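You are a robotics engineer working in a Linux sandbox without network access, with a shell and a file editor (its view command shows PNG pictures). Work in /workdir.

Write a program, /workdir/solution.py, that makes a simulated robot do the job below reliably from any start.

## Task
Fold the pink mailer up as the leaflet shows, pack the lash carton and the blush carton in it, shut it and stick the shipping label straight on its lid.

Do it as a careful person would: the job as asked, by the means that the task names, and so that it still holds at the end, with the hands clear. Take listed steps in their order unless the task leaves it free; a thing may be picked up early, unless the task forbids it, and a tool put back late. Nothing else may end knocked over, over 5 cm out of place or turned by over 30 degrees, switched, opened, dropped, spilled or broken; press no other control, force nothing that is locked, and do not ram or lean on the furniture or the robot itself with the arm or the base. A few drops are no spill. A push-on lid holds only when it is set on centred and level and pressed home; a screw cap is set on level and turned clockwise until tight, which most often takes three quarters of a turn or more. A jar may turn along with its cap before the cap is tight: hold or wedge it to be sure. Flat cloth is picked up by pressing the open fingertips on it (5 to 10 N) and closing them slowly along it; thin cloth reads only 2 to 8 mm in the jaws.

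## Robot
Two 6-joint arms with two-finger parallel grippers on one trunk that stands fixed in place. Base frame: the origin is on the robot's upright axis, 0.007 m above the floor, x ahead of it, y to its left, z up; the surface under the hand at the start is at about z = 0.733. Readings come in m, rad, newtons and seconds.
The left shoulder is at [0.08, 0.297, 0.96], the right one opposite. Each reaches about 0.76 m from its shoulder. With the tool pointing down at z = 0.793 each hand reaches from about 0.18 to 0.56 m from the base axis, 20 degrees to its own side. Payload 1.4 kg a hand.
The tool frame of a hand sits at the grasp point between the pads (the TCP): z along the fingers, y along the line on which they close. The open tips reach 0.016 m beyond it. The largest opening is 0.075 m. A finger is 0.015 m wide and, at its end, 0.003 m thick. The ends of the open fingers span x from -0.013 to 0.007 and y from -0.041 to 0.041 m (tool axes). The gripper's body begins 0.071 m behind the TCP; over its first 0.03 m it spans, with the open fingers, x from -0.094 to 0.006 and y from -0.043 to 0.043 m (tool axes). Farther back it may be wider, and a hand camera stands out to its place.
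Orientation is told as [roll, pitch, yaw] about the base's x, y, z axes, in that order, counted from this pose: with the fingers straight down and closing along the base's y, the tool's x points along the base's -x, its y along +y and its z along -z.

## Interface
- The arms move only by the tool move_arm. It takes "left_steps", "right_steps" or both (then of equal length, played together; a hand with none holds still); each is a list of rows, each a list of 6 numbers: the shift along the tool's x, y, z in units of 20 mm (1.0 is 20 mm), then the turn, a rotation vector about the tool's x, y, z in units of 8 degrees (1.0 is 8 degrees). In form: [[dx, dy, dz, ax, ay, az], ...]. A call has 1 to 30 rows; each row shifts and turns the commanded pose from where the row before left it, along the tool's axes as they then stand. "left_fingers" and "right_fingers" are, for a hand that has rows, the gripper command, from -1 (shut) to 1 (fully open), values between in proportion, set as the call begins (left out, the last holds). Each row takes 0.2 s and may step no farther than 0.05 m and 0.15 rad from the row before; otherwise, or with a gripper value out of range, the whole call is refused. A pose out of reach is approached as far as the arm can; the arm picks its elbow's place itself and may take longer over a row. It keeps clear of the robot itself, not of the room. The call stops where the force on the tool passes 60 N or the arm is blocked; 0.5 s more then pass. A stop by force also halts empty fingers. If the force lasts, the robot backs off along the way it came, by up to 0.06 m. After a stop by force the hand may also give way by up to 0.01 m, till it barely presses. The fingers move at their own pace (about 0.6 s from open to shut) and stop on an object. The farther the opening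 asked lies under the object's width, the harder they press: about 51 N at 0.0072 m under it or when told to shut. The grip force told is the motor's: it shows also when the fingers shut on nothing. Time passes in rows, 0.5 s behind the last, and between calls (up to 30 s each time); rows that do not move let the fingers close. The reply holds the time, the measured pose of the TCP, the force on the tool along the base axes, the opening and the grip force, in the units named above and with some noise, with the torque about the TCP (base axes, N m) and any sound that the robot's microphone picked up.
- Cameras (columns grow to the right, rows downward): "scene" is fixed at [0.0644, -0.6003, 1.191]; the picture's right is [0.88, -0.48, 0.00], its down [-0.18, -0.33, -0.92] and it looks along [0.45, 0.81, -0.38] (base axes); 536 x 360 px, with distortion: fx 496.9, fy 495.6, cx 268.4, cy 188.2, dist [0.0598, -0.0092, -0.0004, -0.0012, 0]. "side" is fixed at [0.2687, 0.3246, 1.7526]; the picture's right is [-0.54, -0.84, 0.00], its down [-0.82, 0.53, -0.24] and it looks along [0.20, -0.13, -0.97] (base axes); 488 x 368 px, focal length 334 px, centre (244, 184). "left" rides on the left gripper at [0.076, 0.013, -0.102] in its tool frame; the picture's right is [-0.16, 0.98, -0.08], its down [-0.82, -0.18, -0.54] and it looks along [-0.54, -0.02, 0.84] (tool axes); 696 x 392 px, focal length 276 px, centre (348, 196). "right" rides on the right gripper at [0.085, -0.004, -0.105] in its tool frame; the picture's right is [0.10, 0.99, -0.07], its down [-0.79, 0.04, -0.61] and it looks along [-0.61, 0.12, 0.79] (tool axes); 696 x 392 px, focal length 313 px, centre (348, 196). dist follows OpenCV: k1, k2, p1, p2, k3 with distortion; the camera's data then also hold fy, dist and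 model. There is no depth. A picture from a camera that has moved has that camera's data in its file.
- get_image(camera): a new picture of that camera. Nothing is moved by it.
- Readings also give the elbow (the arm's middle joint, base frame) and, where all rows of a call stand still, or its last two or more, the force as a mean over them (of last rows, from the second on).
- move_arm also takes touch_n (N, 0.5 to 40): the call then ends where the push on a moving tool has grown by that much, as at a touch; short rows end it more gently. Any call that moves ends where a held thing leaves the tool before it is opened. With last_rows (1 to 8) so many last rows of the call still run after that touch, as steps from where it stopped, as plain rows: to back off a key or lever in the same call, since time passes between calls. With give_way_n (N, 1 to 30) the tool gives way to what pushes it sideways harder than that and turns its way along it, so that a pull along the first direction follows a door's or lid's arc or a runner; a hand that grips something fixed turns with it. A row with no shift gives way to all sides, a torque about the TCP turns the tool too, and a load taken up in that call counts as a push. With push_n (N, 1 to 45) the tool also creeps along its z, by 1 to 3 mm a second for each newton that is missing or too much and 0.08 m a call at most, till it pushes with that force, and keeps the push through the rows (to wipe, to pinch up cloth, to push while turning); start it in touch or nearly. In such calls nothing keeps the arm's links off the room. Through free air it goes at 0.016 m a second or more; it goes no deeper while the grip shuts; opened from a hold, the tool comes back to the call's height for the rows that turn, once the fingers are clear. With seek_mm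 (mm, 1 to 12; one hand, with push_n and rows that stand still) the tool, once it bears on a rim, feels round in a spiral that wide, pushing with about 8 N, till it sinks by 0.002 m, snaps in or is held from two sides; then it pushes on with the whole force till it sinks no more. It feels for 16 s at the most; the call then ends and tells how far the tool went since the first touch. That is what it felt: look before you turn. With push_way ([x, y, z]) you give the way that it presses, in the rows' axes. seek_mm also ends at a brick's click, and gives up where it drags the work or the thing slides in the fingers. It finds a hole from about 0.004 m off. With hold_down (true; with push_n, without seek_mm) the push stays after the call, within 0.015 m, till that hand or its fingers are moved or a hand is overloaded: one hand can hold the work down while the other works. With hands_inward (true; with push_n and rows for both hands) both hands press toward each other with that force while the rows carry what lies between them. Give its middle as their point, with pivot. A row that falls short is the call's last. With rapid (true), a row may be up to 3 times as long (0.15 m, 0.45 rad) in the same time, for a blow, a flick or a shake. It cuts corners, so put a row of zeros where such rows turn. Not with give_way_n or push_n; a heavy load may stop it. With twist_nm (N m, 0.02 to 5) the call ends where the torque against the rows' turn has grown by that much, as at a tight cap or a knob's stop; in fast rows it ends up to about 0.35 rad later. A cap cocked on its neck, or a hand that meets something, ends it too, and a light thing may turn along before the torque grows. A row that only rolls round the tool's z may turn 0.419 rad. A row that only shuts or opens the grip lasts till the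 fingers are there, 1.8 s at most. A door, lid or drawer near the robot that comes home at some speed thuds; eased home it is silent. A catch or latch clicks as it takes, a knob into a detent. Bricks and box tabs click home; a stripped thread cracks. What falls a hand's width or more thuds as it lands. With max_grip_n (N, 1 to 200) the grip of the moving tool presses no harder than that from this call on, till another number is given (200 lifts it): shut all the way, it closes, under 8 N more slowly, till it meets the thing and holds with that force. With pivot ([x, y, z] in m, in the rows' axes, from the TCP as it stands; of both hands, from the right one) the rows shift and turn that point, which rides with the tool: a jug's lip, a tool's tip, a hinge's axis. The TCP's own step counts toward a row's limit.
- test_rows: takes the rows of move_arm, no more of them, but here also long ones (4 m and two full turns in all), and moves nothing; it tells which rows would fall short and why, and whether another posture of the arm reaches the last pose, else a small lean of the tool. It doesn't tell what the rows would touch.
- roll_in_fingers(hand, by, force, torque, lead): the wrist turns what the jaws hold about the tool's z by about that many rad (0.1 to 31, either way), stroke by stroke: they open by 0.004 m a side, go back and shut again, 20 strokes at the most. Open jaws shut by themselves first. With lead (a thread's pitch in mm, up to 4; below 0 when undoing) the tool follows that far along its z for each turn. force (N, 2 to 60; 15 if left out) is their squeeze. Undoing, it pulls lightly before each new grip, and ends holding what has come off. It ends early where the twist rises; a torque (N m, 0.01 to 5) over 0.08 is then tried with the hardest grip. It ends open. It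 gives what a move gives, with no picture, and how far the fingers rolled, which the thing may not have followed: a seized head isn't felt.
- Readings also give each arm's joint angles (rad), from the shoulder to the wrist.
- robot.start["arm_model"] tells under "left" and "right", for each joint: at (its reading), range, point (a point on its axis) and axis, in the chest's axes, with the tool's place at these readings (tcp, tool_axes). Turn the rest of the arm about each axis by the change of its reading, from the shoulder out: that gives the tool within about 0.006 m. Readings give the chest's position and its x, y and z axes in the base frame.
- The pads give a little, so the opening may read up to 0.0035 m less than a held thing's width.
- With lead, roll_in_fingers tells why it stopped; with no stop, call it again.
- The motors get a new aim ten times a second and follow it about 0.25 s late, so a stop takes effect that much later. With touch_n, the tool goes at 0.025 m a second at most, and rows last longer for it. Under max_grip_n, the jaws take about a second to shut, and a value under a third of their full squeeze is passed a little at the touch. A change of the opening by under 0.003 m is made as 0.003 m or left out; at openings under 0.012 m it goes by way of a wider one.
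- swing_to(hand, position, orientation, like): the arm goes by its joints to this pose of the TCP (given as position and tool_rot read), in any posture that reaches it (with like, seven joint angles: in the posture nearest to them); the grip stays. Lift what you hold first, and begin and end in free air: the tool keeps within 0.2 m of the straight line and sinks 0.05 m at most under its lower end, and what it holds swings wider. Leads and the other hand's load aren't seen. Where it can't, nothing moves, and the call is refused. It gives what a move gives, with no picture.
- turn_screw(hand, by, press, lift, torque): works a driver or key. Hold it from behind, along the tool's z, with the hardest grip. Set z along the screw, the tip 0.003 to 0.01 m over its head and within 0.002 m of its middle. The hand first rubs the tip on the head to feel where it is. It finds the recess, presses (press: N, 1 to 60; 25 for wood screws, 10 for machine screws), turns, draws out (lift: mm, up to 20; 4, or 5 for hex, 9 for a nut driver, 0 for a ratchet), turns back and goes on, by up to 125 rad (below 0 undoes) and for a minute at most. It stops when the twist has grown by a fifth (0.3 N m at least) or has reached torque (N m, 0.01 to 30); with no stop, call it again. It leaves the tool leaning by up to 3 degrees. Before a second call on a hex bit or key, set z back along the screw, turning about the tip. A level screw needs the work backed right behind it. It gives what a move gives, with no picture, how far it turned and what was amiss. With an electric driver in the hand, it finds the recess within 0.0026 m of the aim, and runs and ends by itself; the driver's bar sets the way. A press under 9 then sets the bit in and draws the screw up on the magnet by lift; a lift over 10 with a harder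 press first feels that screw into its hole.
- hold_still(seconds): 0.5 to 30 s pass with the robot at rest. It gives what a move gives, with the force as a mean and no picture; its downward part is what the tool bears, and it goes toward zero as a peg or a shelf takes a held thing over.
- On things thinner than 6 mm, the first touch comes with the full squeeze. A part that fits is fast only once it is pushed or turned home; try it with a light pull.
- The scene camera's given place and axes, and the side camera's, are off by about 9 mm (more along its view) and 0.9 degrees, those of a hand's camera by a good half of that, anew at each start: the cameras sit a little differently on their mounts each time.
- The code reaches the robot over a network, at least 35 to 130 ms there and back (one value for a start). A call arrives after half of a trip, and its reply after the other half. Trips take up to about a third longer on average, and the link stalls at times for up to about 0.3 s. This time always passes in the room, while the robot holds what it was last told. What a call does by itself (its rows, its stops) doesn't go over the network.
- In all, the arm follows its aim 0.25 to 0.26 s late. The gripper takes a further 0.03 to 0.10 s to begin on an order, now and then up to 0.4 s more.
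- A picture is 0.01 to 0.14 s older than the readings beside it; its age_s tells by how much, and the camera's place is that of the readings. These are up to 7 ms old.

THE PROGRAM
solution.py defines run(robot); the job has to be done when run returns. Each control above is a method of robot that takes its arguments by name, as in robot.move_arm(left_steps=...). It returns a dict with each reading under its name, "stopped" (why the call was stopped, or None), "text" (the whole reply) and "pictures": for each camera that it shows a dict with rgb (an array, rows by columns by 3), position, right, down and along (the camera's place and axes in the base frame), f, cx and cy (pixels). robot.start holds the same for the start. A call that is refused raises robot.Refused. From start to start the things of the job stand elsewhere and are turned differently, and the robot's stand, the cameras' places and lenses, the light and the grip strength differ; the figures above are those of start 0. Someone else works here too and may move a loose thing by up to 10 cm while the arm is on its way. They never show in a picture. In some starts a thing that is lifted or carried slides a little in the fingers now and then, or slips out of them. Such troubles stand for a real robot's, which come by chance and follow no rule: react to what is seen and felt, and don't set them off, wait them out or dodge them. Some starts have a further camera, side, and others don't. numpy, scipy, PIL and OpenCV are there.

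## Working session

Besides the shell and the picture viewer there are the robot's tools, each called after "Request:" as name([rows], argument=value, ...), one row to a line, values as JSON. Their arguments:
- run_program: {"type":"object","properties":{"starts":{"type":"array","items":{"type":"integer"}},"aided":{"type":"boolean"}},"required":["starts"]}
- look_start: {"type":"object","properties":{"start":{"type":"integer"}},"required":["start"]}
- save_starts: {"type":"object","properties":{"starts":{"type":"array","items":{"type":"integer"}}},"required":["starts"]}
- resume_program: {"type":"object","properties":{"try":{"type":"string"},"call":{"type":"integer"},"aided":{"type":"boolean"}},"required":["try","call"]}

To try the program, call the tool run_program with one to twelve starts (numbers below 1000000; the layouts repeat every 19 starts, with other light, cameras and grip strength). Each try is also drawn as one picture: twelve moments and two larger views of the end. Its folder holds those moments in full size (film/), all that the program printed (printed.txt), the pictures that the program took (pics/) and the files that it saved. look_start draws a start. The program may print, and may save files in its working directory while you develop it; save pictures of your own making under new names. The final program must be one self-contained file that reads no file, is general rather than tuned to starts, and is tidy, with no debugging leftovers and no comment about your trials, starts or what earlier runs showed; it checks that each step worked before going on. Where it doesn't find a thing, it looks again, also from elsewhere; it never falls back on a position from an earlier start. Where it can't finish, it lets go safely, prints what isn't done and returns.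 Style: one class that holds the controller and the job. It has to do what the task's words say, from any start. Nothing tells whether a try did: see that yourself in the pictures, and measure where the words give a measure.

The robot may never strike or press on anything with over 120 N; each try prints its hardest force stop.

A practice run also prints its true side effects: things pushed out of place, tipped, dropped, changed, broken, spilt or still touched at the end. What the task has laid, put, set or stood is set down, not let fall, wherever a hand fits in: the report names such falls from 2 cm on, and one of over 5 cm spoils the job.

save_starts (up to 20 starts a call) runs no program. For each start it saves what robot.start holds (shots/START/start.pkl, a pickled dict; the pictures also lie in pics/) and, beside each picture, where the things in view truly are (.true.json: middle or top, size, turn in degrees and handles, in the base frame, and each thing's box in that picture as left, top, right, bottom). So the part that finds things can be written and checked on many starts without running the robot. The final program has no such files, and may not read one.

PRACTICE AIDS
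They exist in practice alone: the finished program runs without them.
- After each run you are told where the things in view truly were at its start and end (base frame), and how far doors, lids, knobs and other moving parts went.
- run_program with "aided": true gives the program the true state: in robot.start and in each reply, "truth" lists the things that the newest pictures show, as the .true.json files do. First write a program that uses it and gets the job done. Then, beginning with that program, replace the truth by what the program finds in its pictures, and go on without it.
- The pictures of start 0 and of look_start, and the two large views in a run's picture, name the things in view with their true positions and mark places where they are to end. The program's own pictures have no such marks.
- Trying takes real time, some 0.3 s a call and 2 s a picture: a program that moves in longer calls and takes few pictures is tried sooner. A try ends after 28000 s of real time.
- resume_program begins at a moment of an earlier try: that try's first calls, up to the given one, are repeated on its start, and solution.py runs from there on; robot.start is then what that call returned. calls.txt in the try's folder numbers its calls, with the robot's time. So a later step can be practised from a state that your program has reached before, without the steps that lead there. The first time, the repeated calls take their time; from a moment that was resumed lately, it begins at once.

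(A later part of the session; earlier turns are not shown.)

```bash
cd /workdir && cat src/c_calib.py dev/devlib.py dev/e5.py build.sh last.sh
```

```text
    # ---------------------------------------------------------------- finding the blank, calibrating on it

    def top_view(self, view, image, height, scale=5):
        """An image laid out on a level plane: rows run along base x from 0, columns along y from -800."""
        x, y = np.mgrid[0:1000:scale, -800:800:scale]
        pixels, depth = project(view, np.stack([x, y, np.full(x.shape, height)], -1))
        return sample(image, pixels), in_view(view, pixels, depth)

    def spot_blank(self, view):
        """The pose at which the flat blank's shape best fits a view, and the contrast of that fit."""
        pink, seen = self.top_view(view, log_pink(view["rgb"]), self.table)
        seen &= self.top_view(view, view["rgb"].max(2), self.table)[0] > 90
        if not seen.any():
            return np.eye(4), 0.0
        pink = (np.clip(pink - np.percentile(pink[seen], 30), 0, 0.4) - 0.17) * seen
        best = (-np.inf, None, None)
        for yaw in np.arange(0, 360, 4) * DEG:
            inside = np.zeros((141, 141), np.uint8)
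            corners = OUTLINE @ turn(2, yaw)[:2, :2].T / 5 + 70
            cv2.fillPoly(inside, [np.int32(corners[:, ::-1] * 16)], 1, shift=4)
            shape = 1.5 * inside - 0.5 * cv2.dilate(inside, np.ones((9, 9), np.uint8))
            score = cv2.filter2D(np.float32(pink), -1, np.float32(shape), borderType=cv2.BORDER_CONSTANT)
            if score.max() > best[0]:
                best = (score.max(), np.unravel_index(score.argmax(), score.shape), yaw)
        score, (row, col), yaw = best
        return level_pose(5 * row, 5 * col - 800, self.table, yaw), score / inside.sum()

    def trace_blank(self, view, blank, reaches=(30, 18, 10, 6, 4, 3)):
        """Follows the flat blank's outline in a view.

        Gives the camera's pose in the blank's frame, with a matrix that weighs small changes of it, or None.
        """
        points, ways = along_edges(np.c_[OUTLINE, np.full(len(OUTLINE), CARD)], 4)
        start, shift = invert(blank) @ view["eye"], np.zeros(6)
        scale = np.array([1, 1, 1, 0.004, 0.004, 0.004])
        pink, lit = log_pink(view["rgb"]), view["rgb"].max(2) > 80
        for reach in reaches:
            eye = start @ nudge(shift * scale)
            pixels, depth = project(view, points, eye)
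            normals = unit(project(view, points + ways, eye)[0] - pixels)[:, ::-1] * [-1, 1]
            offset, height = strongest_step(pink, lit, pixels, normals, reach)
            found = in_view(view, pixels, depth) & (height > 0.12)
            if found.sum() < 90:
                return None
            targets, across = (pixels + offset[:, None] * normals)[found], normals[found]

            def misfit(x):
                moved = project(view, points[found], start @ nudge(x * scale))[0]
                return np.r_[((moved - targets) * across).sum(1) / max(0.5, reach / 6), x / 30]

            fit = least_squares(misfit, shift, loss="cauchy", max_nfev=15)
            shift = fit.x
            if reach == 6:
                bench = np.median(sample(view["rgb"], (targets + 5 * across)[None])[0], 0)
                pink = cv2.GaussianBlur(np.float32(view["rgb"] @ ([1, -2, 1] / bench)), (0, 0), 0.7)
        if (np.abs(fit.fun) < 1.5).sum() < max(90, 0.65 * found.sum()):
            return None
        spread = np.linalg.inv(fit.jac.T @ fit.jac) * 9 + np.eye(6) * 0.5
        return start @ nudge(shift * scale), np.linalg.cholesky(np.linalg.inv(spread)).T / scale

    def finger_ends(self, hand, views):
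        """The open fingers' ends: their places in the tool's frame and their pixels in the hand's camera."""
        light = np.max([view["rgb"].mean(2) for view in views], 0).astype(np.float32)
        ends, pixels = [], []
        for side in (-1, 1):
            end = np.array([6.3, side * (self.opening(hand) / 2 + 1.4), 15.5])
            guess, root = project(views[0], [end, end - [6, 0, 20]], self.mount[hand])[0]
            ahead = unit(guess - root)
            u, v = np.mgrid[-45:30:0.25, -35:35:0.25]
            patch = guess + u[..., None] * ahead + v[..., None] * ahead[::-1] * [-1, 1]
            values = sample(light, patch)
            labels, count = ndimage.label(values < (np.percentile(values, 1) + np.median(values)) / 2)
            if count:
                finger = labels == 1 + np.argmax(np.bincount(labels.ravel())[1:])
                far = u[finger].max()
                ends.append(end)
                pixels.append(guess + far * ahead + v[finger & (u > far - 2)].mean() * ahead[::-1] * [-1, 1])
        return np.array(ends), np.array(pixels)

    def solve_arms(self, sights, fingers):
        """Fits both arms' errors, the hand cameras' mounts and the blank's pose to the traced views."""
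        prior = np.r_[np.array([0.6, 0.8, 0.8, 2, 1, 3, 0.2, 0.5, 0.5]) * DEG, 2, 2, 2, 4, 4, 4, [0.5 * DEG] * 3]
        usual = np.r_[np.zeros(6), np.array([0.1, 0.7, 0.7]) * DEG, np.zeros(9)]
        start = self.box

        def unpack(x):
            arms = {hand: usual + prior * part for hand, part in zip(SIDE, x[4:].reshape(2, -1))}
            return start @ level_pose(*x[:3], x[3] / 200), arms

        def misfit(x):
            blank, arms = unpack(x)
            out = [x[4:]]
            for hand, values in arms.items():
                mount = self.mount[hand] @ nudge(values[12:])
                for view, (eye, weights) in sights[hand]:
                    gap = invert(blank @ eye) @ true_tool(hand, view["joints"], values[:12]) @ mount
                    out.append(weights @ np.r_[gap[:3, 3], to_rotvec(gap[:3, :3])])
                ends, pixels = fingers[hand]
                out.append((project(view, ends, mount)[0] - pixels).ravel() / 0.5)
            return np.concatenate(out)

        fit = least_squares(misfit, np.zeros(40), max_nfev=6)
        fit = least_squares(misfit, fit.x, loss="soft_l1", f_scale=2, max_nfev=8)
        self.box, arms = unpack(fit.x)
        self.table = self.box[2, 3]
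        for hand, values in arms.items():
            self.errors[hand], self.mount[hand] = values[:12], self.mount[hand] @ nudge(values[12:])
            joints = arm_joints(hand, self.aim[hand])[0] - self.trim[hand]
            self.goal[hand] = (true_tool(hand, joints, self.errors[hand]) @ pose(TIP), np.zeros(3))
        return fit

    def hover(self, hand, x, y, height, roll=0, pitch=0, yaw=0, middle=0.0):
        """A path point over the table, given for the left hand and mirrored about y = middle for the right."""
        side = SIDE[hand]
        return spot(BASE, (x, middle + side * y, self.table + height), hand_rot(side * roll, pitch, side * yaw))

    def calibrate(self):
        """Looks at the flat blank from several poses of each hand and calibrates arms and cameras on it."""
        blank, contrast = self.spot_blank(self.look("scene"))
        middle = np.clip(blank[1, 3], -100, 130) if contrast > 0.1 else 0.0
        views, sights = {hand: [] for hand in SIDE}, {hand: [] for hand in SIDE}
        for sideways in (middle, middle - 80 * np.sign(middle + 0.1)):
            for place in SURVEY:
                self.move(fingers={hand: 75 for hand in SIDE}, speed=220,
                          **{hand: [self.hover(hand, *place, middle=sideways)] for hand in SIDE})
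                for hand in SIDE:
                    view = self.look(hand)
                    views[hand].append(view)
                    blank, contrast = self.spot_blank(view)
                    traced = self.trace_blank(view, blank) if contrast > 0.07 else None
                    if traced:
                        sights[hand].append((view, traced))
            guesses = np.array([view["eye"] @ invert(eye) for hand in SIDE for view, (eye, _) in sights[hand]])
            if len(guesses):
                ends = guesses[:, :3] @ [0, 250, 0, 1]
                typical = guesses[np.linalg.norm(ends[:, None] - ends, axis=2).sum(1).argmin()]
                self.box = level_pose(*typical[:3, 3], yaw_of(typical))
                for hand in SIDE:
                    sights[hand] = [(view, traced) for view, traced in sights[hand] if np.linalg.norm(
                        (self.box @ traced[0] - view["eye"])[:3, 3]) < 60]
            if min(map(len, sights.values())) >= 5:
                break
        else:
            raise RuntimeError("the flat mailer was not found")
        self.fit = self.solve_arms(sights, {hand: self.finger_ends(hand, views[hand]) for hand in SIDE})
        self.sights = [len(s) for s in sights.values()]


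# ======================= development only =======================
import pickle, time, os, sys, traceback
np.set_printoptions(precision=1,suppress=True,linewidth=220)
_f=None; _p=print
def dprint(*a,**k):
    global _f
    if not os.path.basename(os.getcwd())[:3].isdigit(): return _p(*a,**k)
    if _f is None: _f=open('out.txt','w')
    _p(*a,**k,file=_f,flush=True)
class Rec:
    def __init__(s,robot):
        s.r=robot; s.start=robot.start; s.Refused=robot.Refused; s.log=[('start',{},robot.start,None)]; s.job=None; s.n=0; s.T={}; s.upd(robot.start)
    def upd(s,r):
        s.fresh={t['name']:t for t in r.get('truth') or []}; s.T.update(s.fresh)
    def __getattr__(s,name):
        def f(**k):
            r=getattr(s.r,name)(**k); s.n+=1; s.upd(r); q=dict(r); q['n']=s.n
            if q.get('pictures'): q['pictures']={c:{**p,'rgb':cv2.imencode('.png',p['rgb'])[1]} for c,p in q['pictures'].items()}
            s.log.append((name,k,q,pickle.dumps({a:getattr(s.job,a,None) for a in('aim','goal','box','angles')}) if s.job else None))
            e=[l for l in r['text'].split('\n') if not l.startswith(('left_','right_','chest','time','taken')) and 'joints allow' not in l]
            if e and name!='test_rows': dprint('   !',s.n,r.get('time'),e)
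            return r
        return f
    def save(s): pickle.dump(s.log,open('log.pkl','wb'))
def short(n): return ''.join(w[0] for w in n.split()[2:])
def true_box(T):
    m=T['pink mailer']; y=m['yaw']*DEG
    for n in('outer wall',):
        a,b=T.get('pink mailer right '+n),T.get('pink mailer left '+n)
        if a and b: d=np.array(a['pivot'])-b['pivot']; y=np.arctan2(d[1],d[0])
    return level_pose(*(np.array(m['centre'])*1e3-[0,0,1.35]),y)
def status(j,tag='',*hands):
    R=j.robot; s=f'[{R.n} {j.reading["time"]}] {tag}'
    for h in hands: s+=f' {h[0]}{carry(invert(j.box),j.tip(h)[:3,3]).round()} F{(j.box[:3,:3].T@j.force(h)).round()} w{j.opening(h):.1f}'
    if 'pink mailer' in R.fresh and j.box is not None:
        d=invert(j.box)@getattr(j,'gauge',BASE)@true_box(R.fresh); s+=f' box{d[:3,3].round()} {yaw_of(d)/DEG:.0f}'+(f' tilt{R.fresh["pink mailer"]["tilt"]}' if R.fresh["pink mailer"]["tilt"] else '')
    s+=' '+' '.join(f"{short(n)}={t['now']:.0f}" for n,t in sorted(R.fresh.items()) if 'now' in t and abs(t['now'])>.9)
    dprint(s.replace('.  ',' ').replace('. ',' ').replace('.]',']').replace('  ',' '))
def keep(j,tag):
    d={k:v for k,v in j.__dict__.items() if k not in('robot',)}; d['reading']={k:v for k,v in d['reading'].items() if k!='pictures'}
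    pickle.dump((j.robot.n,tag,d),open(f'state_{j.robot.n}_{tag}.pkl','wb')); dprint('== state',j.robot.n,tag)
def make_job(robot):
    """fresh job, or the kept state that matches a resumed moment"""
    import glob
    R=Rec(robot)
    if robot.start.get('time',1)==0: j=MailerJob(R); R.job=j; return j,None
    st=robot.start
    for f in sorted(glob.glob('/workdir/runs/*/state_*.pkl'),reverse=True):
        n,tag,d=pickle.load(open(f,'rb')); r=d['reading']
        if abs(r['time']-st['time'])<.25 and all(np.abs(np.array(r[k])-st[k]).max()<.003 for k in('left_position','right_position')):
            j=MailerJob.__new__(MailerJob); j.__dict__.update(d); j.robot=R; j.reading=st; R.job=j; R.n=n; dprint('resumed',f); return j,tag
    raise Exception('no state '+st['text'])
def rpy(r,p,y): return Rotation.from_euler('xyz',[r,p,y],degrees=True).as_matrix()@DOWN
def run(robot):
    j,tag=make_job(robot)
    try: experiment(j,tag)
    except Exception: dprint(traceback.format_exc()[-900:])
    finally: j.robot.save()
def replay(run):
    """job (from the run's or its parent's kept state) and its views"""
    import glob
    L=pickle.load(open(run+'/log.pkl','rb')); fs=sorted(glob.glob(run+'/state_*.pkl'),key=lambda f:int(f.split('state_')[1].split('_')[0]))
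    first=open(run+'/out.txt').readline()
    if first.startswith('resumed'): fs=[first.split()[1]]
    j=MailerJob.__new__(MailerJob); j.__dict__.update(pickle.load(open(fs[0],'rb'))[2]); V=[]; T={}
    for name,k,r,st in L:
        if 'left_position' in r: j.reading=r
        if st: j.__dict__.update(pickle.loads(st))
        fresh={t['name']:t for t in r.get('truth') or []}; T={**T,**fresh}
        if name=='get_image':
            c=k['camera']; v=dict(r['pictures'][c],name=c,n=r['n'],T=T,fresh=fresh,reading=j.reading,box=j.box,angles=getattr(j,'angles',None)); v['rgb']=cv2.imdecode(v['rgb'],1)
            if c in SIDE: v.update(joints=j.read_joints(c),eye=j.tool(c)@j.mount[c])
            else: v['eye']=j.fixed_eye[c]
            V.append(v)
    return j,V,L
def experiment(j,tag):
    if tag is None:
        j.calibrate(); j.gauge=j.box@invert(true_box(j.robot.T)); dprint(j.sights,j.fit.fun[36:].std(),j.fit.x[4:],(j.box-true_box(j.robot.T))[:3,3])
        j.move(fingers={h:0 for h in SIDE},**{h:[j.hover(h,330,200,150)] for h in SIDE}); keep(j,'cal')
    B=j.box; P=lambda p,R,F=(0,0,0):spot(B,p,R,F)
    RL=hand_rot(-30,0,90)
    j.move(left=[P((-70,0,60),RL),P((-70,0,10),RL)]); j.settle('left'); status(j,'',"left")
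    j.move(left=[P((-70,0,3),RL),P((-70,0,3),RL,(0,0,-15))]); status(j,'',"left")
    RR=hand_rot(12,-17,180)
    j.move(right=[P((55,-135,100),RR),P((55,-135,10),RR)]); j.settle('right'); status(j,'',"right")
    def arc(a,r=63,f=0,dz=0): a=a*DEG; return P((55,-56.5-r*np.cos(a),r*np.sin(a)+dz),RR,(0,f*np.cos(a),-f*np.sin(a)))
    def go(*ps,tag=''): j.move(right=list(ps),speed=60); status(j,tag,'right')
    now=lambda n:j.robot.T['pink mailer '+n]['now']
    a0=0
    for a1 in [20,40,60]:
        if a0>12: break
        go(arc(a0,75,0,10),arc(a0,75,0,-1)); go(arc(a0,66,0,0),arc(a0,65,4,0),tag='in')
        for a in np.linspace(a0,a1,4)[1:]: go(arc(a-3,65,4),arc(a,65,4),tag=round(a))
        go(arc(a1,80),tag='free'); a0=now('front wall')
    j.look('scene');j.look('right')
    for a1 in [60,90,110,130,150]:
        if a0<5: break
        go(arc(a0,85),arc(max(2,a0-25),85),arc(max(2,a0-25),45))
        go(*[arc(a,50) for a in np.linspace(a0-10,a1,8)],tag=a1)
        go(arc(a1-10,70),arc(60,85),tag='free'); a0=now('front wall')
    j.note(j.robot.hold_still(seconds=5)); status(j)
    dprint(j.robot.test_rows(right_steps=[[-1,0,0,0,0,0]]*12)['text'])
#!/bin/bash
# build.sh exp.py : dev build ; build.sh : final
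cd /workdir
if [ -n "$1" ]; then cat src/[a-y]_*.py dev/devlib.py $@ > solution.py; cat src/[a-y]_*.py dev/devlib.py > lib.py; else cat src/*.py > solution.py; fi
python3 -m py_compile solution.py
#!/bin/bash
cd /workdir; n=$(ls runs | tail -1 | cut -d_ -f1); for d in runs/${n}_*; do echo "## $d"; cat $d/out.txt; done; date
```

View /workdir/start0/pics/000_scene.png

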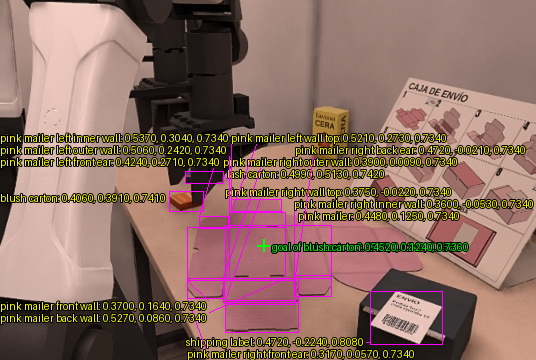

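View /workdir/start0/pics/000_side.png

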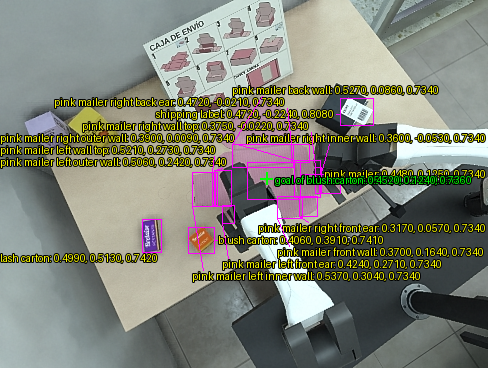

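```bash
cd /workdir && ls runs runs/008* runs/008*/film v; cat runs/008*/out.txt; python3 -c "
import json
d=json.load(open('shots/9/pics/000_scene.true.json')) if __import__('os').path.exists('shots/9/pics/000_scene.true.json') else None
print(json.dumps(d)[:3000])
"; ls shots/9 shots/9/pics
```

```text
runs:
002_start0
003_start0
003_start15
004_start15
005_start15
006_start9
007_start9
008_start9

runs/008_start9:
calls.txt
film
film.png
log.pkl
out.txt
pics
printed.txt
solution.py
state_23_cal.pkl

runs/008_start9/film:
00_0s.png
01_0s.png
02_5s.png
03_18s.png
04_25s.png
05_31s.png
06_37s.png
07_43s.png
08_48s.png
09_58s.png
10_63s.png
11_64s.png

v:
a.png
b.png
lefts.png
rect.png
rights.png
s0_left.png
s0_right.png
s0_scene.png
s0_side.png
scenes.png
sides.png
[7, 7] 0.5340511110472331 [ 0.1 -0.3  0.6  0.7  0.4  1.  -0.1  0.1 -0.9 -0.1 -0.1 -0.2  0.3  0.6 -0.2  0.8 -0.4 -0.5 -0.5  0.4  0.1  0.9  0.2  0.2 -0.  -0.1 -1.1  0.1  0.1  0.2 -0.9 -0.2 -1.3 -0.1  0.  -0.3] [-7.6 -0.5 -0.4]
== state 23 cal
[27 29.9] l[-70 -0 9] F[-0 0 -0] w0.0 box[0 0 0] -0 
[28 31.4] l[-70 -1 1] F[-2 -1 15] w0.0 box[0 0 0] -0 
[32 37.8] r[ 55 -136  9] F[-1 1 0] w0.0 box[0 0 0] -0 
[33 38.8] r[ 56 -136  1] F[ 1 -1 2] w0.0 box[0 0 0] -0 
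[34 39.7] in r[ 58 -132  1] F[ 2 -10 1] w0.0 box[0 0 0] -0 
[35 40.7] 7 r[ 58 -132  2] F[-2 -3 -0] w0.0 box[0 0 0] -0 
[36 41.8] 13 r[ 57 -114 11] F[-2 0 0] w0.0 box[0 0 0] -0 
[37 42.8] 20 r[ 57 -106 19] F[-0 0 -1] w0.0 box[0 0 0] -0 
[38 43.8] free r[ 56 -132 24] F[-1 1 -1] w0.0 box[0 0 0] -0 
[39 44.9] r[ 55 -130  4] F[ 2 -1 7] w0.0 box[0 0 0] -0 
[40 45.9] in r[ 58 -117  5] F[ 3 -5 2] w0.0 box[0 3 0] 1 
[41 47.0] 13 r[ 56 -110 13] F[ 3 -6 1] w0.0 box[0 3 0] 1 
[42 48.0] 27 r[ 58 -104 23] F[ 3 -4 1] w0.0 box[0 3 0] 1 
[43 49.0] 40 r[ 60 -99 33] F[ 1 -1 -0] w0.0 box[0 3 0] 1 
[44 50.0] free r[ 56 -118 47] F[-2 3 -1] w0.0 box[0 3 0] 1 
[45 51.7] r[ 57 -131  4] F[ 2 -1 6] w0.0 box[0 3 0] 1 
[46 52.8] in r[ 59 -115  5] F[-2 1 0] w0.0 box[0 4 0] 2 
[47 54.0] 20 r[ 56 -106 18] F[ 2 -4 0] w0.0 box[0 4 0] 2 
[48 55.2] 40 r[ 58 -96 35] F[ 1 -0 -1] w0.0 box[0 4 0] 2 
[49 56.4] 60 r[ 60 -84 49] F[ 3 -5 0] w0.0 box[0 4 0] 2 
[50 57.5] free r[ 56 -94 67] F[-2 5 -2] w0.0 box[0 4 0] 2 
[53 63.5] box[0 4 0] 2 
right hand would fall short: row 7, 8, 9, 10, 11, 12 (row 7: the arm would meet the other arm; short by 0.018 m and 0.0 rad; no clear posture reaches the last pose from here)
{"time_s": 0.0, "things": [{"name": "pink mailer", "centre": [0.439, 0.037, 0.74], "size": [0.196, 0.113, 0.003], "yaw": -90.0, "tilt": 0, "foot_top_z": [0.739, 0.742], "box": [193, 230, 301, 299]}, {"name": "lash carton", "centre": [0.579, 0.375, 0.748], "size": [0.101, 0.048, 0.018], "yaw": 176.0, "tilt": 0, "foot_top_z": [0.739, 0.757], "box": [230, 171, 261, 189]}, {"name": "pink mailer inside", "top": [0.443, 0.037, 0.742], "size": [0.152, 0.086], "yaw": -90.0}, {"name": "blush carton", "centre": [0.628, 0.262, 0.748], "size": [0.05, 0.05, 0.018], "yaw": -131.0, "tilt": 0, "foot_top_z": [0.739, 0.757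], "box": [264, 184, 291, 201]}, {"name": "shipping label", "centre": [0.562, -0.211, 0.814], "size": [0.06, 0.085, 0.0], "yaw": -124.0, "tilt": 0, "foot_top_z": [0.813, 0.815], "box": [367, 262, 439, 291]}, {"name": "pink mailer right front ear", "centre": [0.353, -0.083, 0.74], "handles": [[0.357, -0.103, 0.74]], "moves": "turns", "axis": [-1.0, 0.0, 0.0], "pivot": [0.351, -0.058, 0.74], "now": -0.0, "shut_open": [90.0, 0.0], "box": [198, 297, 247, 327]}, {"name": "pink mailer right outer wall", "centre": [0.44, -0.093, 0.74], "moves": "turns", "axis": [-1.0, 0.0, 0.0], "pivot": [0.44, -0.061, 0.74], "now": -0.0, "shut_open": [90.0, 0.0], "box": [236, 279, 324, 323]}, {"name": "pink mailer right wall top", "centre": [0.44, -0.128, 0.74], "moves": "turns", "axis": [-1.0, 0.0, 0.0], "pivot": [0.44, -0.124, 0.74], "now": 0.0, "shut_open": [90.0, 0.0], "box": [256, 301, 324, 324]}, {"name": "pink mailer right inner wall", "centre": [0.44, -0.162, 0.74], "handles": [[0.44, -0.185, 0.74]], "moves": "turns", "axis": [-1.0, 0.0, 0.0], "pivot": [0.44, -0.131, 0.74], "now": 0.0, "shut_open": [90.0, 0.0], "box": [258, 303, 346, 352]}, {"name": "pink mailer front wall", "centre": [0.352, 0.037, 0.74], "moves": "turns", "axis": [0.0, 1.0, 0.0], "pivot": [0.383, 0.037, 0.74], "now": 0.0, "shut_open": [90.0, 0.0], "box": [160, 244, 235, 310]}, {"name": "pink mailer right back ear", "centre": [0.526, -0.083, 0.74], "handles": [[0.522, -0.102, 0.74]], "moves": "turns", "axis": [-1.0, 0.0, 0.0], "pivot": [0.528, -0.058, 0.74], "now": 0.0, "shut_open": [90.0, 0.0], "box": [302, 269, 342, 296]}, {"name": "pink mailer back wall", "centre": [0.528, 0.037, 0.74], "moves": "turns", "axis": [0.0, -1.0, 0.0], "pivot": [0.496, 0.037, 0.74], "now": -0.0, "shut_open": [90.0, 0.0], "box": [250, 224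, 333, 280]}, {"name": "pink mailer left front ear", "centre": [0.353, 0.157, 0.74], "handles": [[0.357, 0.176, 0.74]], "moves": "turns", "axis": [1.0, 0.0, 0.0], "pivot": [0.351, 0.132, 0.74], "now": -0.0, "shut_open": [90.0, 0.0], "box": [159, 233, 192, 251]}, {"name": "label feeder", "centre": [0.596, -0.234, 0.776], "size": [0.12, 0.118, 0.075], "yaw": -124.0, "tilt": 0, "foot_top_z": [0.739, 0.814], "box": [383, 254, 494, 359]}, {"name": "pink mailer left outer wall", "centre": [0.439, 0.167, 0.74], "moves": "turns", "axis": [1.0, 0.0, 0.0], "pivot": [0.439, 0.135, 0.74], "no
shots/9:
pics
start.pkl

shots/9/pics:
000_left.json
000_left.png
000_left.true.json
000_right.json
000_right.png
000_right.true.json
000_scene.json
000_scene.png
000_scene.true.json
000_side.json
000_side.png
000_side.true.json
```

View /workdir/runs/008_start9/film.png

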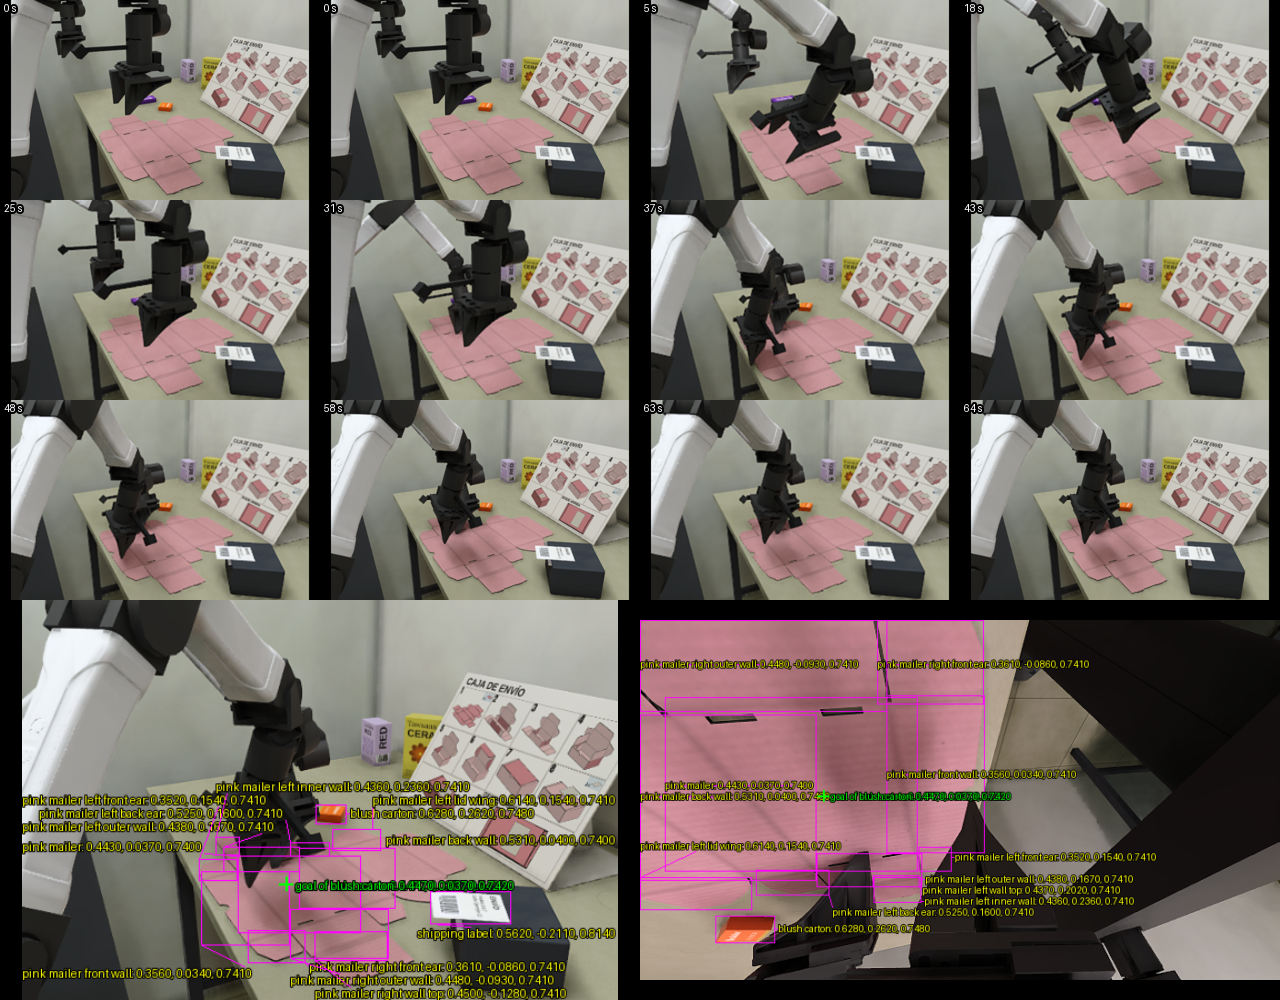

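View /workdir/v/sides.png

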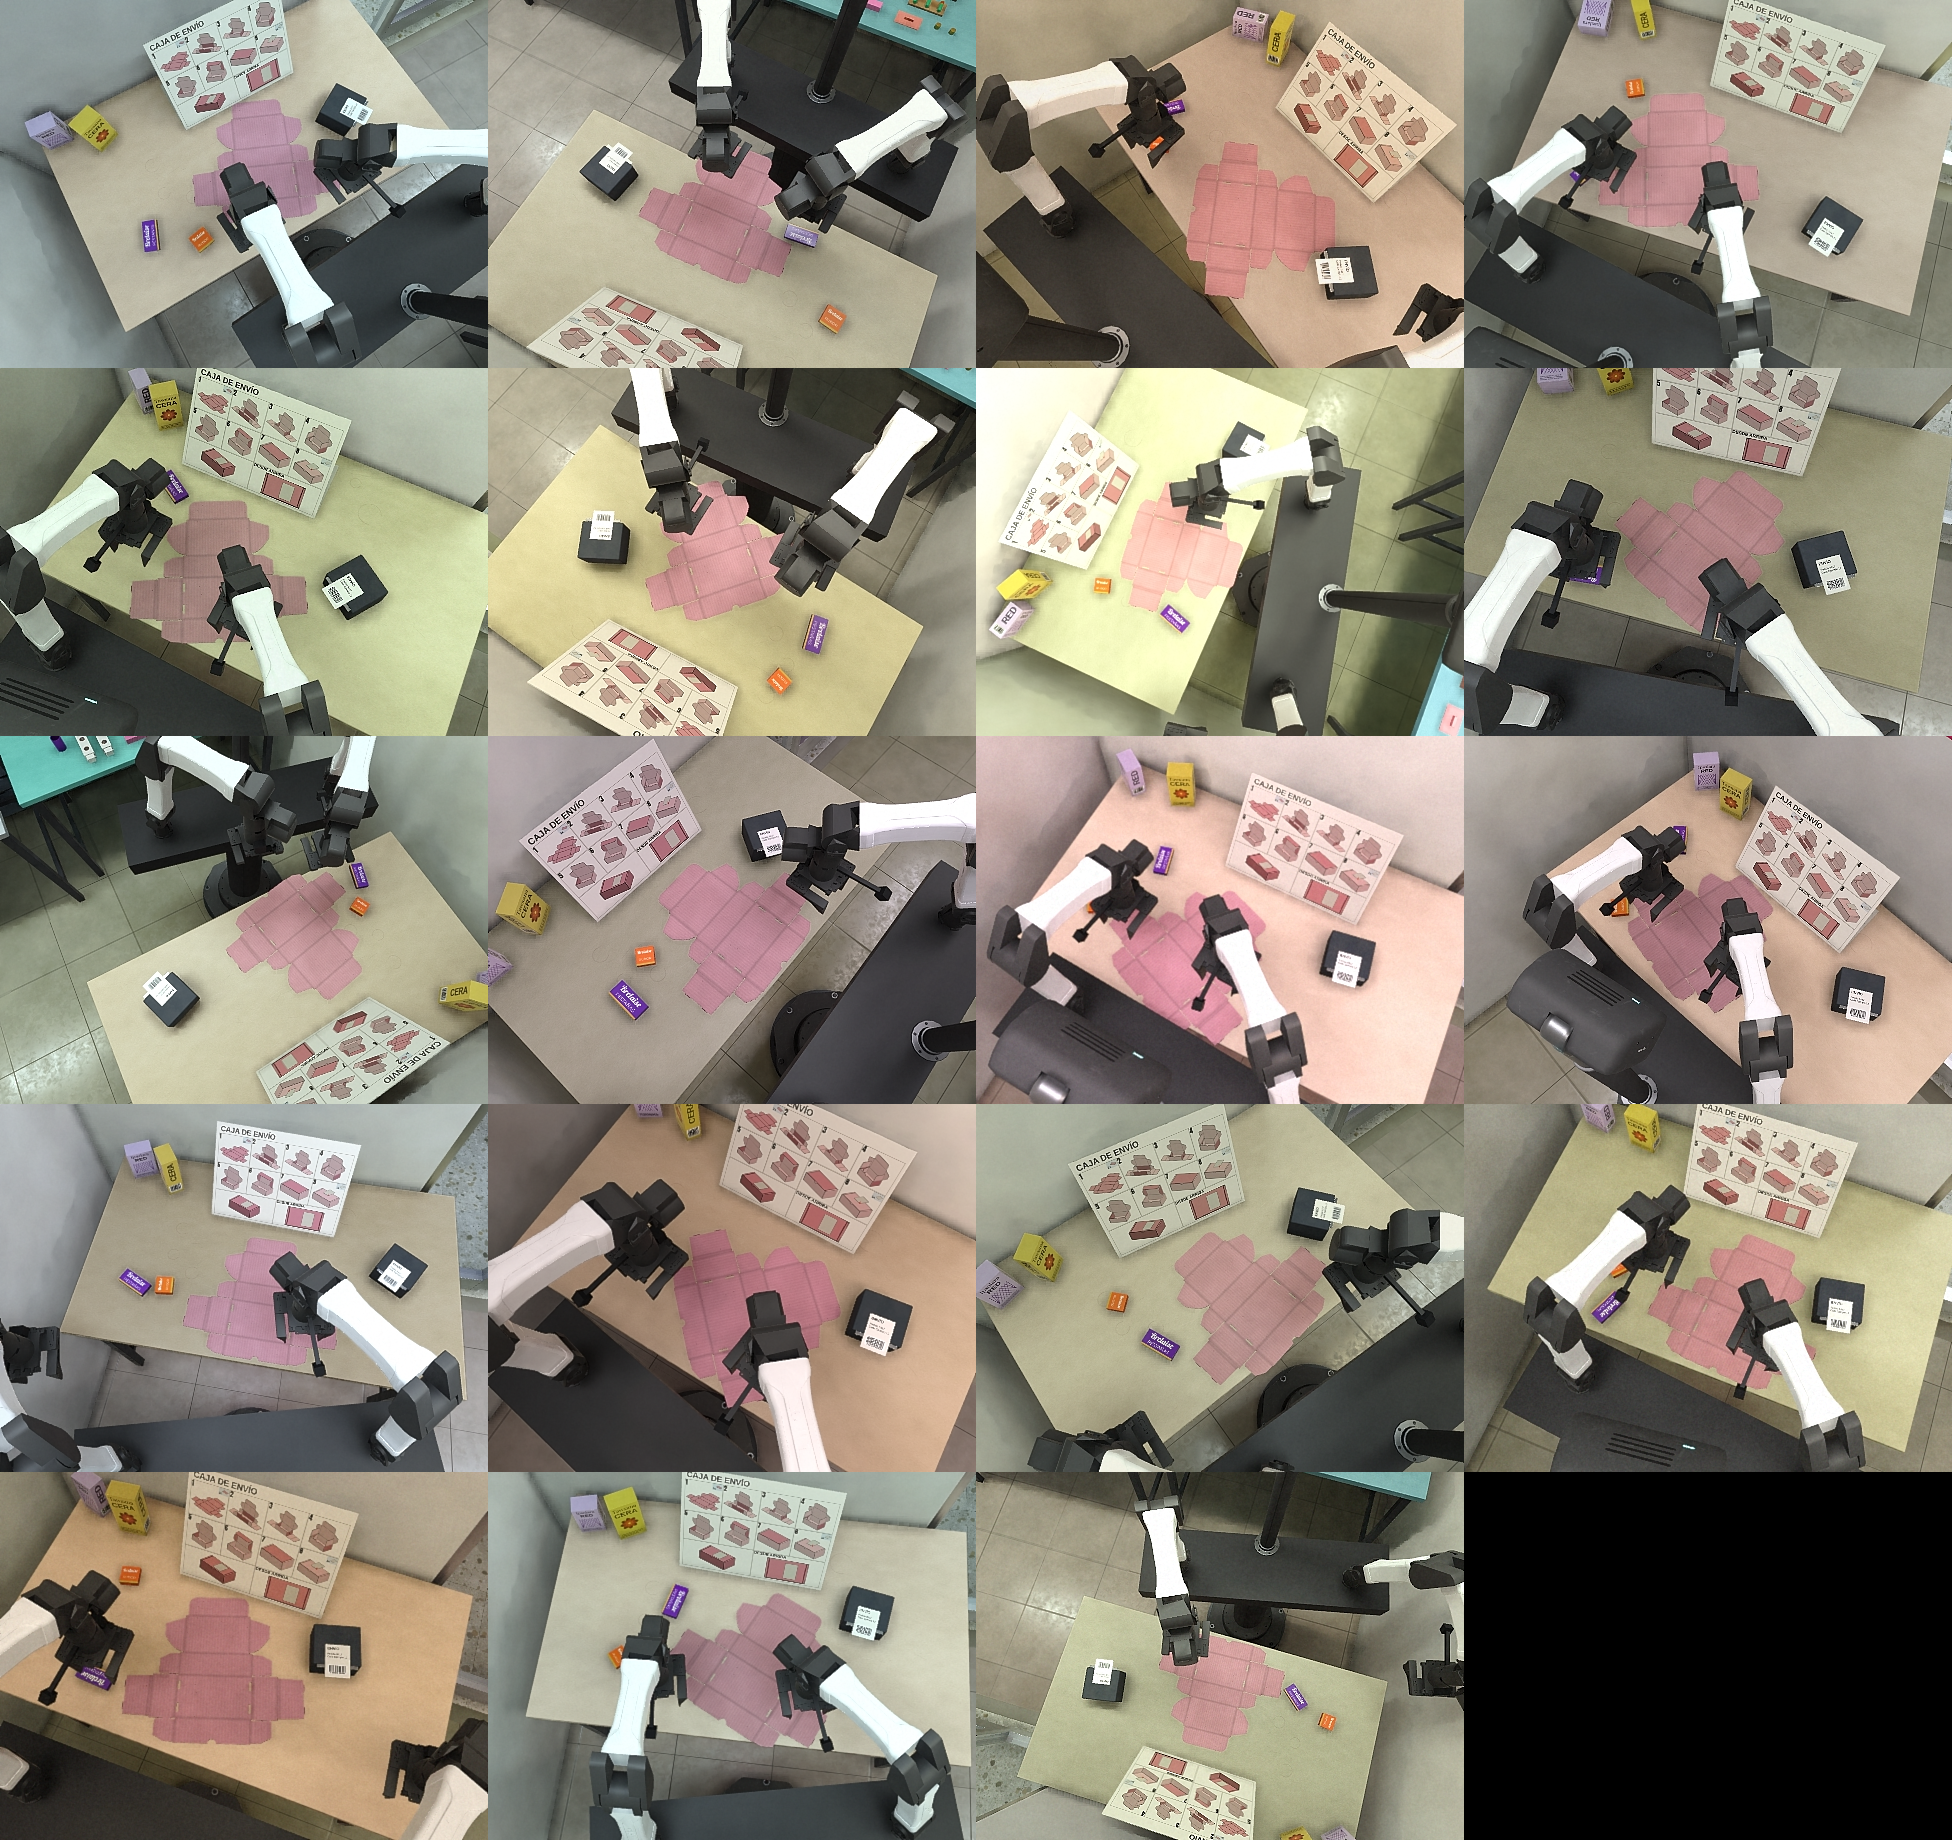

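```bash
cd /workdir && cat tab.py mont.py; python3 tab.py
```

```text
import json,glob,pickle,numpy as np,sys
def truth(i):
    T={}
    for f in glob.glob(f'shots/{i}/pics/*.true.json'):
        for t in json.load(open(f))['things']: T[t['name']]=t
    return T
if __name__=='__main__':
  names=set()
  for i in range(19):
    T=truth(i); names|=set(T)
    d=pickle.load(open(f'shots/{i}/start.pkl','rb'))
    print(i,'L',d['left_position'],'R',d['right_position'],'scene',d['pictures']['scene']['position'],d['pictures']['scene']['f'],'side',d['pictures']['side']['position'])
    for n in ['pink mailer','lash carton','blush carton','shipping label']:
        t=T.get(n)
        if t: print('   ',n,t['centre'],t['size'],t['yaw'],t['tilt'])
  print(names)
import sys,cv2,numpy as np,glob
# usage: mont.py out cols width files...
def mont(out,cols,w,files,labels=None):
    ims=[]
    for i,f in enumerate(files):
        im=cv2.imread(f) if isinstance(f,str) else f
        s=w/im.shape[1]; im=cv2.resize(im,None,fx=s,fy=s,interpolation=cv2.INTER_AREA if s<1 else cv2.INTER_CUBIC)
        im=im[:,:w].copy()
        t=labels[i] if labels else (f.split('/')[-1] if isinstance(f,str) else str(i))
        cv2.putText(im,t,(3,14),0,0.45,(0,0,0),3); cv2.putText(im,t,(3,14),0,0.45,(0,255,255),1); ims.append(im)
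    rows=[]
    for i in range(0,len(ims),cols):
        r=ims[i:i+cols]; h=max(x.shape[0] for x in r); R=np.zeros((h,w*cols,3),np.uint8)
        for j,x in enumerate(r): R[:x.shape[0],j*w:j*w+x.shape[1]]=x
        rows.append(R)
    cv2.imwrite(out,np.vstack(rows))
if __name__=='__main__': mont(sys.argv[1],int(sys.argv[2]),int(sys.argv[3]),sys.argv[4:])
0 L [0.3022, 0.256, 0.9474] R [0.2722, 0.0045, 0.9468] scene [ 0.0644 -0.6003  1.191 ] 496.9 side [0.2687 0.3246 1.7526]
    pink mailer [0.448, 0.125, 0.734] [0.196, 0.113, 0.003] -116.0 0
    lash carton [0.499, 0.513, 0.742] [0.092, 0.044, 0.018] -24.0 0
    blush carton [0.406, 0.391, 0.741] [0.056, 0.056, 0.017] -83.0 0
    shipping label [0.472, -0.224, 0.808] [0.06, 0.085, 0.0] -63.0 0
1 L [0.307, 0.1291, 0.9648] R [0.3106, -0.119, 0.9639] scene [ 0.2657 -0.9242  1.2062] 482.3 side [0.6692 0.1091 1.8185]
    pink mailer [0.48, -0.071, 0.751] [0.196, 0.113, 0.003] 98.0 0
    lash carton [0.362, 0.16, 0.759] [0.093, 0.044, 0.018] -79.0 0
    blush carton [0.524, 0.339, 0.758] [0.055, 0.055, 0.017] 86.0 0
    shipping label [0.455, -0.429, 0.825] [0.06, 0.085, 0.0] -96.0 0
2 L [0.3061, 0.2481, 0.9486] R [0.369, -0.4608, 0.9487] scene [ 0.693  -0.8335  1.2093] 477.5 side [ 0.0973 -0.1904  1.7629]
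    pink mailer [0.403, 0.031, 0.736] [0.196, 0.113, 0.003] -145.0 0
    lash carton [0.534, 0.415, 0.743] [0.089, 0.042, 0.017] 149.0 0
    blush carton [0.425, 0.345, 0.744] [0.056, 0.056, 0.019] 123.0 0
    shipping label [0.435, -0.27, 0.81] [0.06, 0.085, 0.0] -135.0 0
3 L [0.3228, 0.2289, 0.9453] R [0.3243, -0.0763, 0.9444] scene [ 0.3597 -0.8847  1.065 ] 501.8 side [ 0.173  -0.1485  2.1306]
    pink mailer [0.447, 0.091, 0.732] [0.196, 0.113, 0.003] -61.0 0
    lash carton [0.367, 0.349, 0.739] [0.096, 0.045, 0.017] -21.0 0
    blush carton [0.655, 0.348, 0.739] [0.051, 0.051, 0.017] 36.0 0
    shipping label [0.482, -0.341, 0.805] [0.06, 0.085, 0.0] -98.0 0
4 L [0.3163, 0.2358, 0.9765] R [0.2671, -0.0569, 0.9553] scene [ 0.0386 -0.671   1.051 ] 482.3 side [ 0.0484 -0.1794  2.0181]
    pink mailer [0.383, 0.061, 0.742] [0.196, 0.113, 0.003] -61.0 0
    lash carton [0.612, 0.335, 0.749] [0.098, 0.046, 0.016] -119.0 0
    blush carton [0.444, 0.355, 0.75] [0.055, 0.055, 0.017] -107.0 0
    shipping label [0.52, -0.219, 0.816] [0.06, 0.085, 0.0] -123.0 0
5 L [0.3224, 0.2325, 1.0153] R [0.3257, -0.0724, 0.9491] scene [ 0.2795 -0.7572  1.2049] 465.0 side [0.567  0.1562 1.7584]
    pink mailer [0.424, 0.062, 0.737] [0.196, 0.113, 0.003] 134.0 0
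    lash carton [0.475, 0.383, 0.744] [0.102, 0.048, 0.016] 7.0 0
    blush carton [0.636, 0.342, 0.745] [0.05, 0.05, 0.019] -109.0 0
    shipping label [0.467, -0.303, 0.81] [0.06, 0.085, 0.0] -67.0 0
6 L [0.2837, 0.4362, 1.0161] R [0.3427, -0.1895, 0.9576] scene [-0.0619 -0.8097  1.3029] 468.4 side [0.3088 0.032  1.8801]
    pink mailer [0.543, -0.074, 0.745] [0.196, 0.113, 0.003] 85.0 0
    lash carton [0.442, 0.169, 0.751] [0.101, 0.048, 0.016] 150.0 0
    blush carton [0.713, 0.104, 0.752] [0.051, 0.051, 0.018] -174.0 0
    shipping label [0.279, -0.461, 0.818] [0.06, 0.085, 0.0] -108.0 0
7 L [0.3305, 0.2577, 0.9561] R [0.2665, -0.0555, 0.9569] scene [ 0.197  -0.7301  1.232 ] 492.0 side [ 0.255  -0.0045  1.7715]
    pink mailer [0.438, 0.067, 0.744] [0.196, 0.113, 0.003] -120.0 0
    lash carton [0.371, 0.334, 0.751] [0.103, 0.049, 0.017] 91.0 0
    blush carton [0.466, 0.375, 0.751] [0.048, 0.048, 0.017] -131.0 0
    shipping label [0.464, -0.27, 0.817] [0.06, 0.085, 0.0] -65.0 0
8 L [0.307, 0.1342, 0.9525] R [0.2654, -0.0643, 1.0] scene [ 0.0517 -0.7958  1.246 ] 477.5 side [ 0.743  -0.2081  1.8027]
    pink mailer [0.439, 0.029, 0.739] [0.196, 0.113, 0.003] -67.0 0
    lash carton [0.352, 0.321, 0.745] [0.091, 0.043, 0.016] -5.0 0
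    blush carton [0.463, 0.28, 0.747] [0.049, 0.049, 0.019] 39.0 0
    shipping label [0.562, -0.421, 0.812] [0.06, 0.085, 0.0] -58.0 0
9 L [0.2852, 0.5681, 0.9544] R [0.3196, -0.0941, 0.9534] scene [ 0.1466 -0.6401  1.1709] 496.9 side [0.2714 0.3288 1.7695]
    pink mailer [0.439, 0.037, 0.74] [0.196, 0.113, 0.003] -90.0 0
    lash carton [0.579, 0.375, 0.748] [0.101, 0.048, 0.018] 176.0 0
    blush carton [0.628, 0.262, 0.748] [0.05, 0.05, 0.018] -131.0 0
    shipping label [0.562, -0.211, 0.814] [0.06, 0.085, 0.0] -124.0 0
10 L [0.2752, 0.2828, 0.9628] R [0.2729, 0.011, 0.9624] scene [ 0.1596 -0.7355  1.1147] 472.8 side [ 0.0026 -0.1646  2.0752]
    pink mailer [0.301, 0.164, 0.749] [0.196, 0.113, 0.003] -108.0 0
    lash carton [0.575, 0.371, 0.756] [0.089, 0.042, 0.017] 18.0 0
    blush carton [0.356, 0.461, 0.757] [0.05, 0.05, 0.019] -146.0 0
    shipping label [0.512, -0.244, 0.823] [0.06, 0.085, 0.0] -78.0 0
11 L [0.2734, 0.2856, 0.9884] R [0.272, 0.0141, 0.9597] scene [ 0.6919 -0.7144  1.1749] 474.2 side [-0.0279 -0.2122  2.129 ]
    pink mailer [0.342, 0.224, 0.747] [0.196, 0.113, 0.003] -103.0 0
    lash carton [0.593, 0.473, 0.754] [0.1, 0.047, 0.016] 39.0 0
    blush carton [0.294, 0.443, 0.754] [0.053, 0.053, 0.017] 48.0 0
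    shipping label [0.499, -0.273, 0.821] [0.06, 0.085, 0.0] -63.0 0
12 L [0.267, 0.4625, 0.9853] R [0.308, -0.1291, 0.979] scene [ 0.0526 -0.8695  1.2333] 477.5 side [0.0999 0.0331 1.8229]
    pink mailer [0.431, -0.052, 0.739] [0.196, 0.113, 0.003] -104.0 0
    lash carton [0.59, 0.329, 0.746] [0.097, 0.046, 0.017] -130.0 0
    blush carton [0.572, 0.235, 0.747] [0.054, 0.054, 0.019] -6.0 0
    shipping label [0.515, -0.459, 0.813] [0.06, 0.085, 0.0] -136.0 0
13 L [0.283, 0.274, 0.9826] R [0.2726, -0.016, 0.9495] scene [ 0.2144 -0.6476  1.1453] 472.8 side [ 0.2151 -0.0318  1.7408]
    pink mailer [0.391, 0.144, 0.737] [0.196, 0.113, 0.003] -127.0 0
    lash carton [0.451, 0.528, 0.744] [0.1, 0.047, 0.017] 107.0 0
    blush carton [0.397, 0.434, 0.745] [0.052, 0.052, 0.019] -50.0 0
    shipping label [0.56, -0.177, 0.811] [0.06, 0.085, 0.0] -73.0 0
14 L [0.2152, 0.5084, 1.0155] R [0.2662, -0.0663, 0.9923] scene [ 0.2224 -0.7417  1.1019] 477.5 side [0.2392 0.3295 1.7602]
    pink mailer [0.401, 0.072, 0.741] [0.196, 0.113, 0.003] -77.0 0
    lash carton [0.481, 0.36, 0.748] [0.097, 0.046, 0.018] -154.0 0
    blush carton [0.652, 0.398, 0.748] [0.049, 0.049, 0.018] 136.0 0
    shipping label [0.524, -0.24, 0.815] [0.06, 0.085, 0.0] -49.0 0
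15 L [0.3207, 0.2294, 1.0161] R [0.267, -0.0556, 0.9557] scene [ 0.1523 -0.7461  1.0604] 477.5 side [ 0.0412 -0.0501  2.0903]
    pink mailer [0.354, 0.031, 0.743] [0.196, 0.113, 0.003] -89.0 0
    lash carton [0.266, 0.363, 0.75] [0.089, 0.042, 0.018] 163.0 0
    blush carton [0.383, 0.398, 0.751] [0.053, 0.053, 0.018] -34.0 0
    shipping label [0.498, -0.21, 0.817] [0.06, 0.085, 0.0] -74.0 0
16 L [0.3123, 0.2424, 0.9612] R [0.2895, -0.4203, 0.9583] scene [ 0.5253 -0.8899  1.2115] 482.3 side [ 0.1434 -0.1401  1.8147]
    pink mailer [0.403, 0.027, 0.748] [0.196, 0.113, 0.003] -72.0 0
    lash carton [0.348, 0.333, 0.755] [0.093, 0.044, 0.018] 87.0 0
    blush carton [0.651, 0.378, 0.755] [0.053, 0.053, 0.017] -75.0 0
    shipping label [0.575, -0.238, 0.821] [0.06, 0.085, 0.0] -74.0 0
17 L [0.373, 0.2358, 0.9573] R [0.3229, -0.0882, 0.9572] scene [ 0.4987 -0.7532  1.2753] 414.3 side [0.1488 0.0966 2.0986]
    pink mailer [0.446, 0.031, 0.745] [0.196, 0.113, 0.003] -128.0 0
    lash carton [0.711, 0.212, 0.752] [0.095, 0.045, 0.017] 154.0 0
    blush carton [0.557, 0.375, 0.752] [0.048, 0.048, 0.018] -151.0 0
    shipping label [0.576, -0.304, 0.818] [0.06, 0.085, 0.0] -112.0 0
18 L [0.3648, 0.4754, 0.9438] R [0.3173, -0.2311, 1.0037] scene [ 0.1263 -0.9186  1.2541] 477.5 side [ 0.525  -0.1174  1.8885]
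    pink mailer [0.401, -0.124, 0.732] [0.196, 0.113, 0.003] -99.0 0
    lash carton [0.479, 0.153, 0.739] [0.091, 0.043, 0.018] 37.0 0
    blush carton [0.557, 0.27, 0.74] [0.049, 0.049, 0.019] -18.0 0
    shipping label [0.446, -0.536, 0.805] [0.06, 0.085, 0.0] -91.0 0
{'pink mailer lid', 'pink mailer left lid wing', 'pink mailer', 'pink mailer left wall top', 'pink mailer left outer wall', 'shipping label', 'pink mailer right outer wall', 'pink mailer inside', 'pink mailer tuck flap', 'pink mailer right inner wall', 'pink mailer left front ear', 'pink mailer right lid wing', 'pink mailer back wall', 'blush carton', 'lash carton', 'label feeder', 'pink mailer right wall top', 'pink mailer left inner wall', 'pink mailer front wall', 'pink mailer left back ear', 'pink mailer right front ear', 'pink mailer right back ear'}
```

```bash
cd /workdir && python3 - <<'E'
s=open('src/a_head.py').read()
s=s.replace('''def spot(frame''','''def aimed(along, camera):
    """A hand's orientation from the way its fingers point and the side on which its camera stands."""
    along = unit(along)
    closing = unit(np.cross(along, camera))
    return np.array([np.cross(closing, along), closing, along]).T


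def spot(frame''')
open('src/a_head.py','w').write(s)
E
cat > dev/e6.py <<'E'
def experiment(j,tag):
    B=j.box; P=lambda p,R,F=(0,0,0):spot(j.box,p,R,F)
    now=lambda n:j.robot.T['pink mailer '+n]['now']
    RL=aimed((.5,0,-1),(0,-1,0))
    RL=aimed((.45,0,-1),(-1,0,0))
    j.move(left=[P((-70,20,60),RL),P((-70,20,10),RL)]); j.settle('left'); status(j,'',"left")
    j.move(left=[P((-70,20,3),RL),P((-70,20,3),RL,(0,0,-6))]); status(j,'',"left")
    j.move(left=[P((-70,-10,3),RL,(0,0,-6))],speed=40); status(j,'drag',"left")
    j.box=j.gauge@true_box(j.robot.T)
    p=carry(invert(j.box),j.tip('left')[:3,3]); p[2]=3
    j.move(left=[P(p,RL,(0,0,-15))]); status(j,'hold',"left")
    RR=aimed((0,.36,-1),(1,0,0))
    def arc(a,r=63,f=0,dz=0): a=a*DEG; return P((45,-56.5-r*np.cos(a),r*np.sin(a)+dz),RR,(0,f*np.cos(a),-f*np.sin(a)))
    def go(*ps,tag=''): j.move(right=list(ps),speed=60); status(j,tag,'right')
    j.move(right=[P((45,-145,100),RR),P((45,-145,10),RR)]); j.settle('right'); status(j,'',"right")
    go(arc(0,85,0,-18)); j.look('right'); go(arc(0,62,0,-18)); go(arc(0,58,0,-12)); go(arc(0,54,0,0));
    j.look('scene')
    for a in (10,20,30): go(arc(a,48),tag=a)
    j.look('scene')
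    for a1 in (45,70,90,110,130):
        for a in np.linspace(30,a1,4)[1:]: go(arc(a,48),tag=round(a))
        go(*[arc(a,48) for a in np.linspace(a1,15,8)],tag='back')
    j.look('scene')
    j.note(j.robot.hold_still(seconds=5)); status(j)
    j.note(j.robot.hold_still(seconds=10)); status(j)
E
./build.sh dev/e6.py
```

```text
(no output)
```

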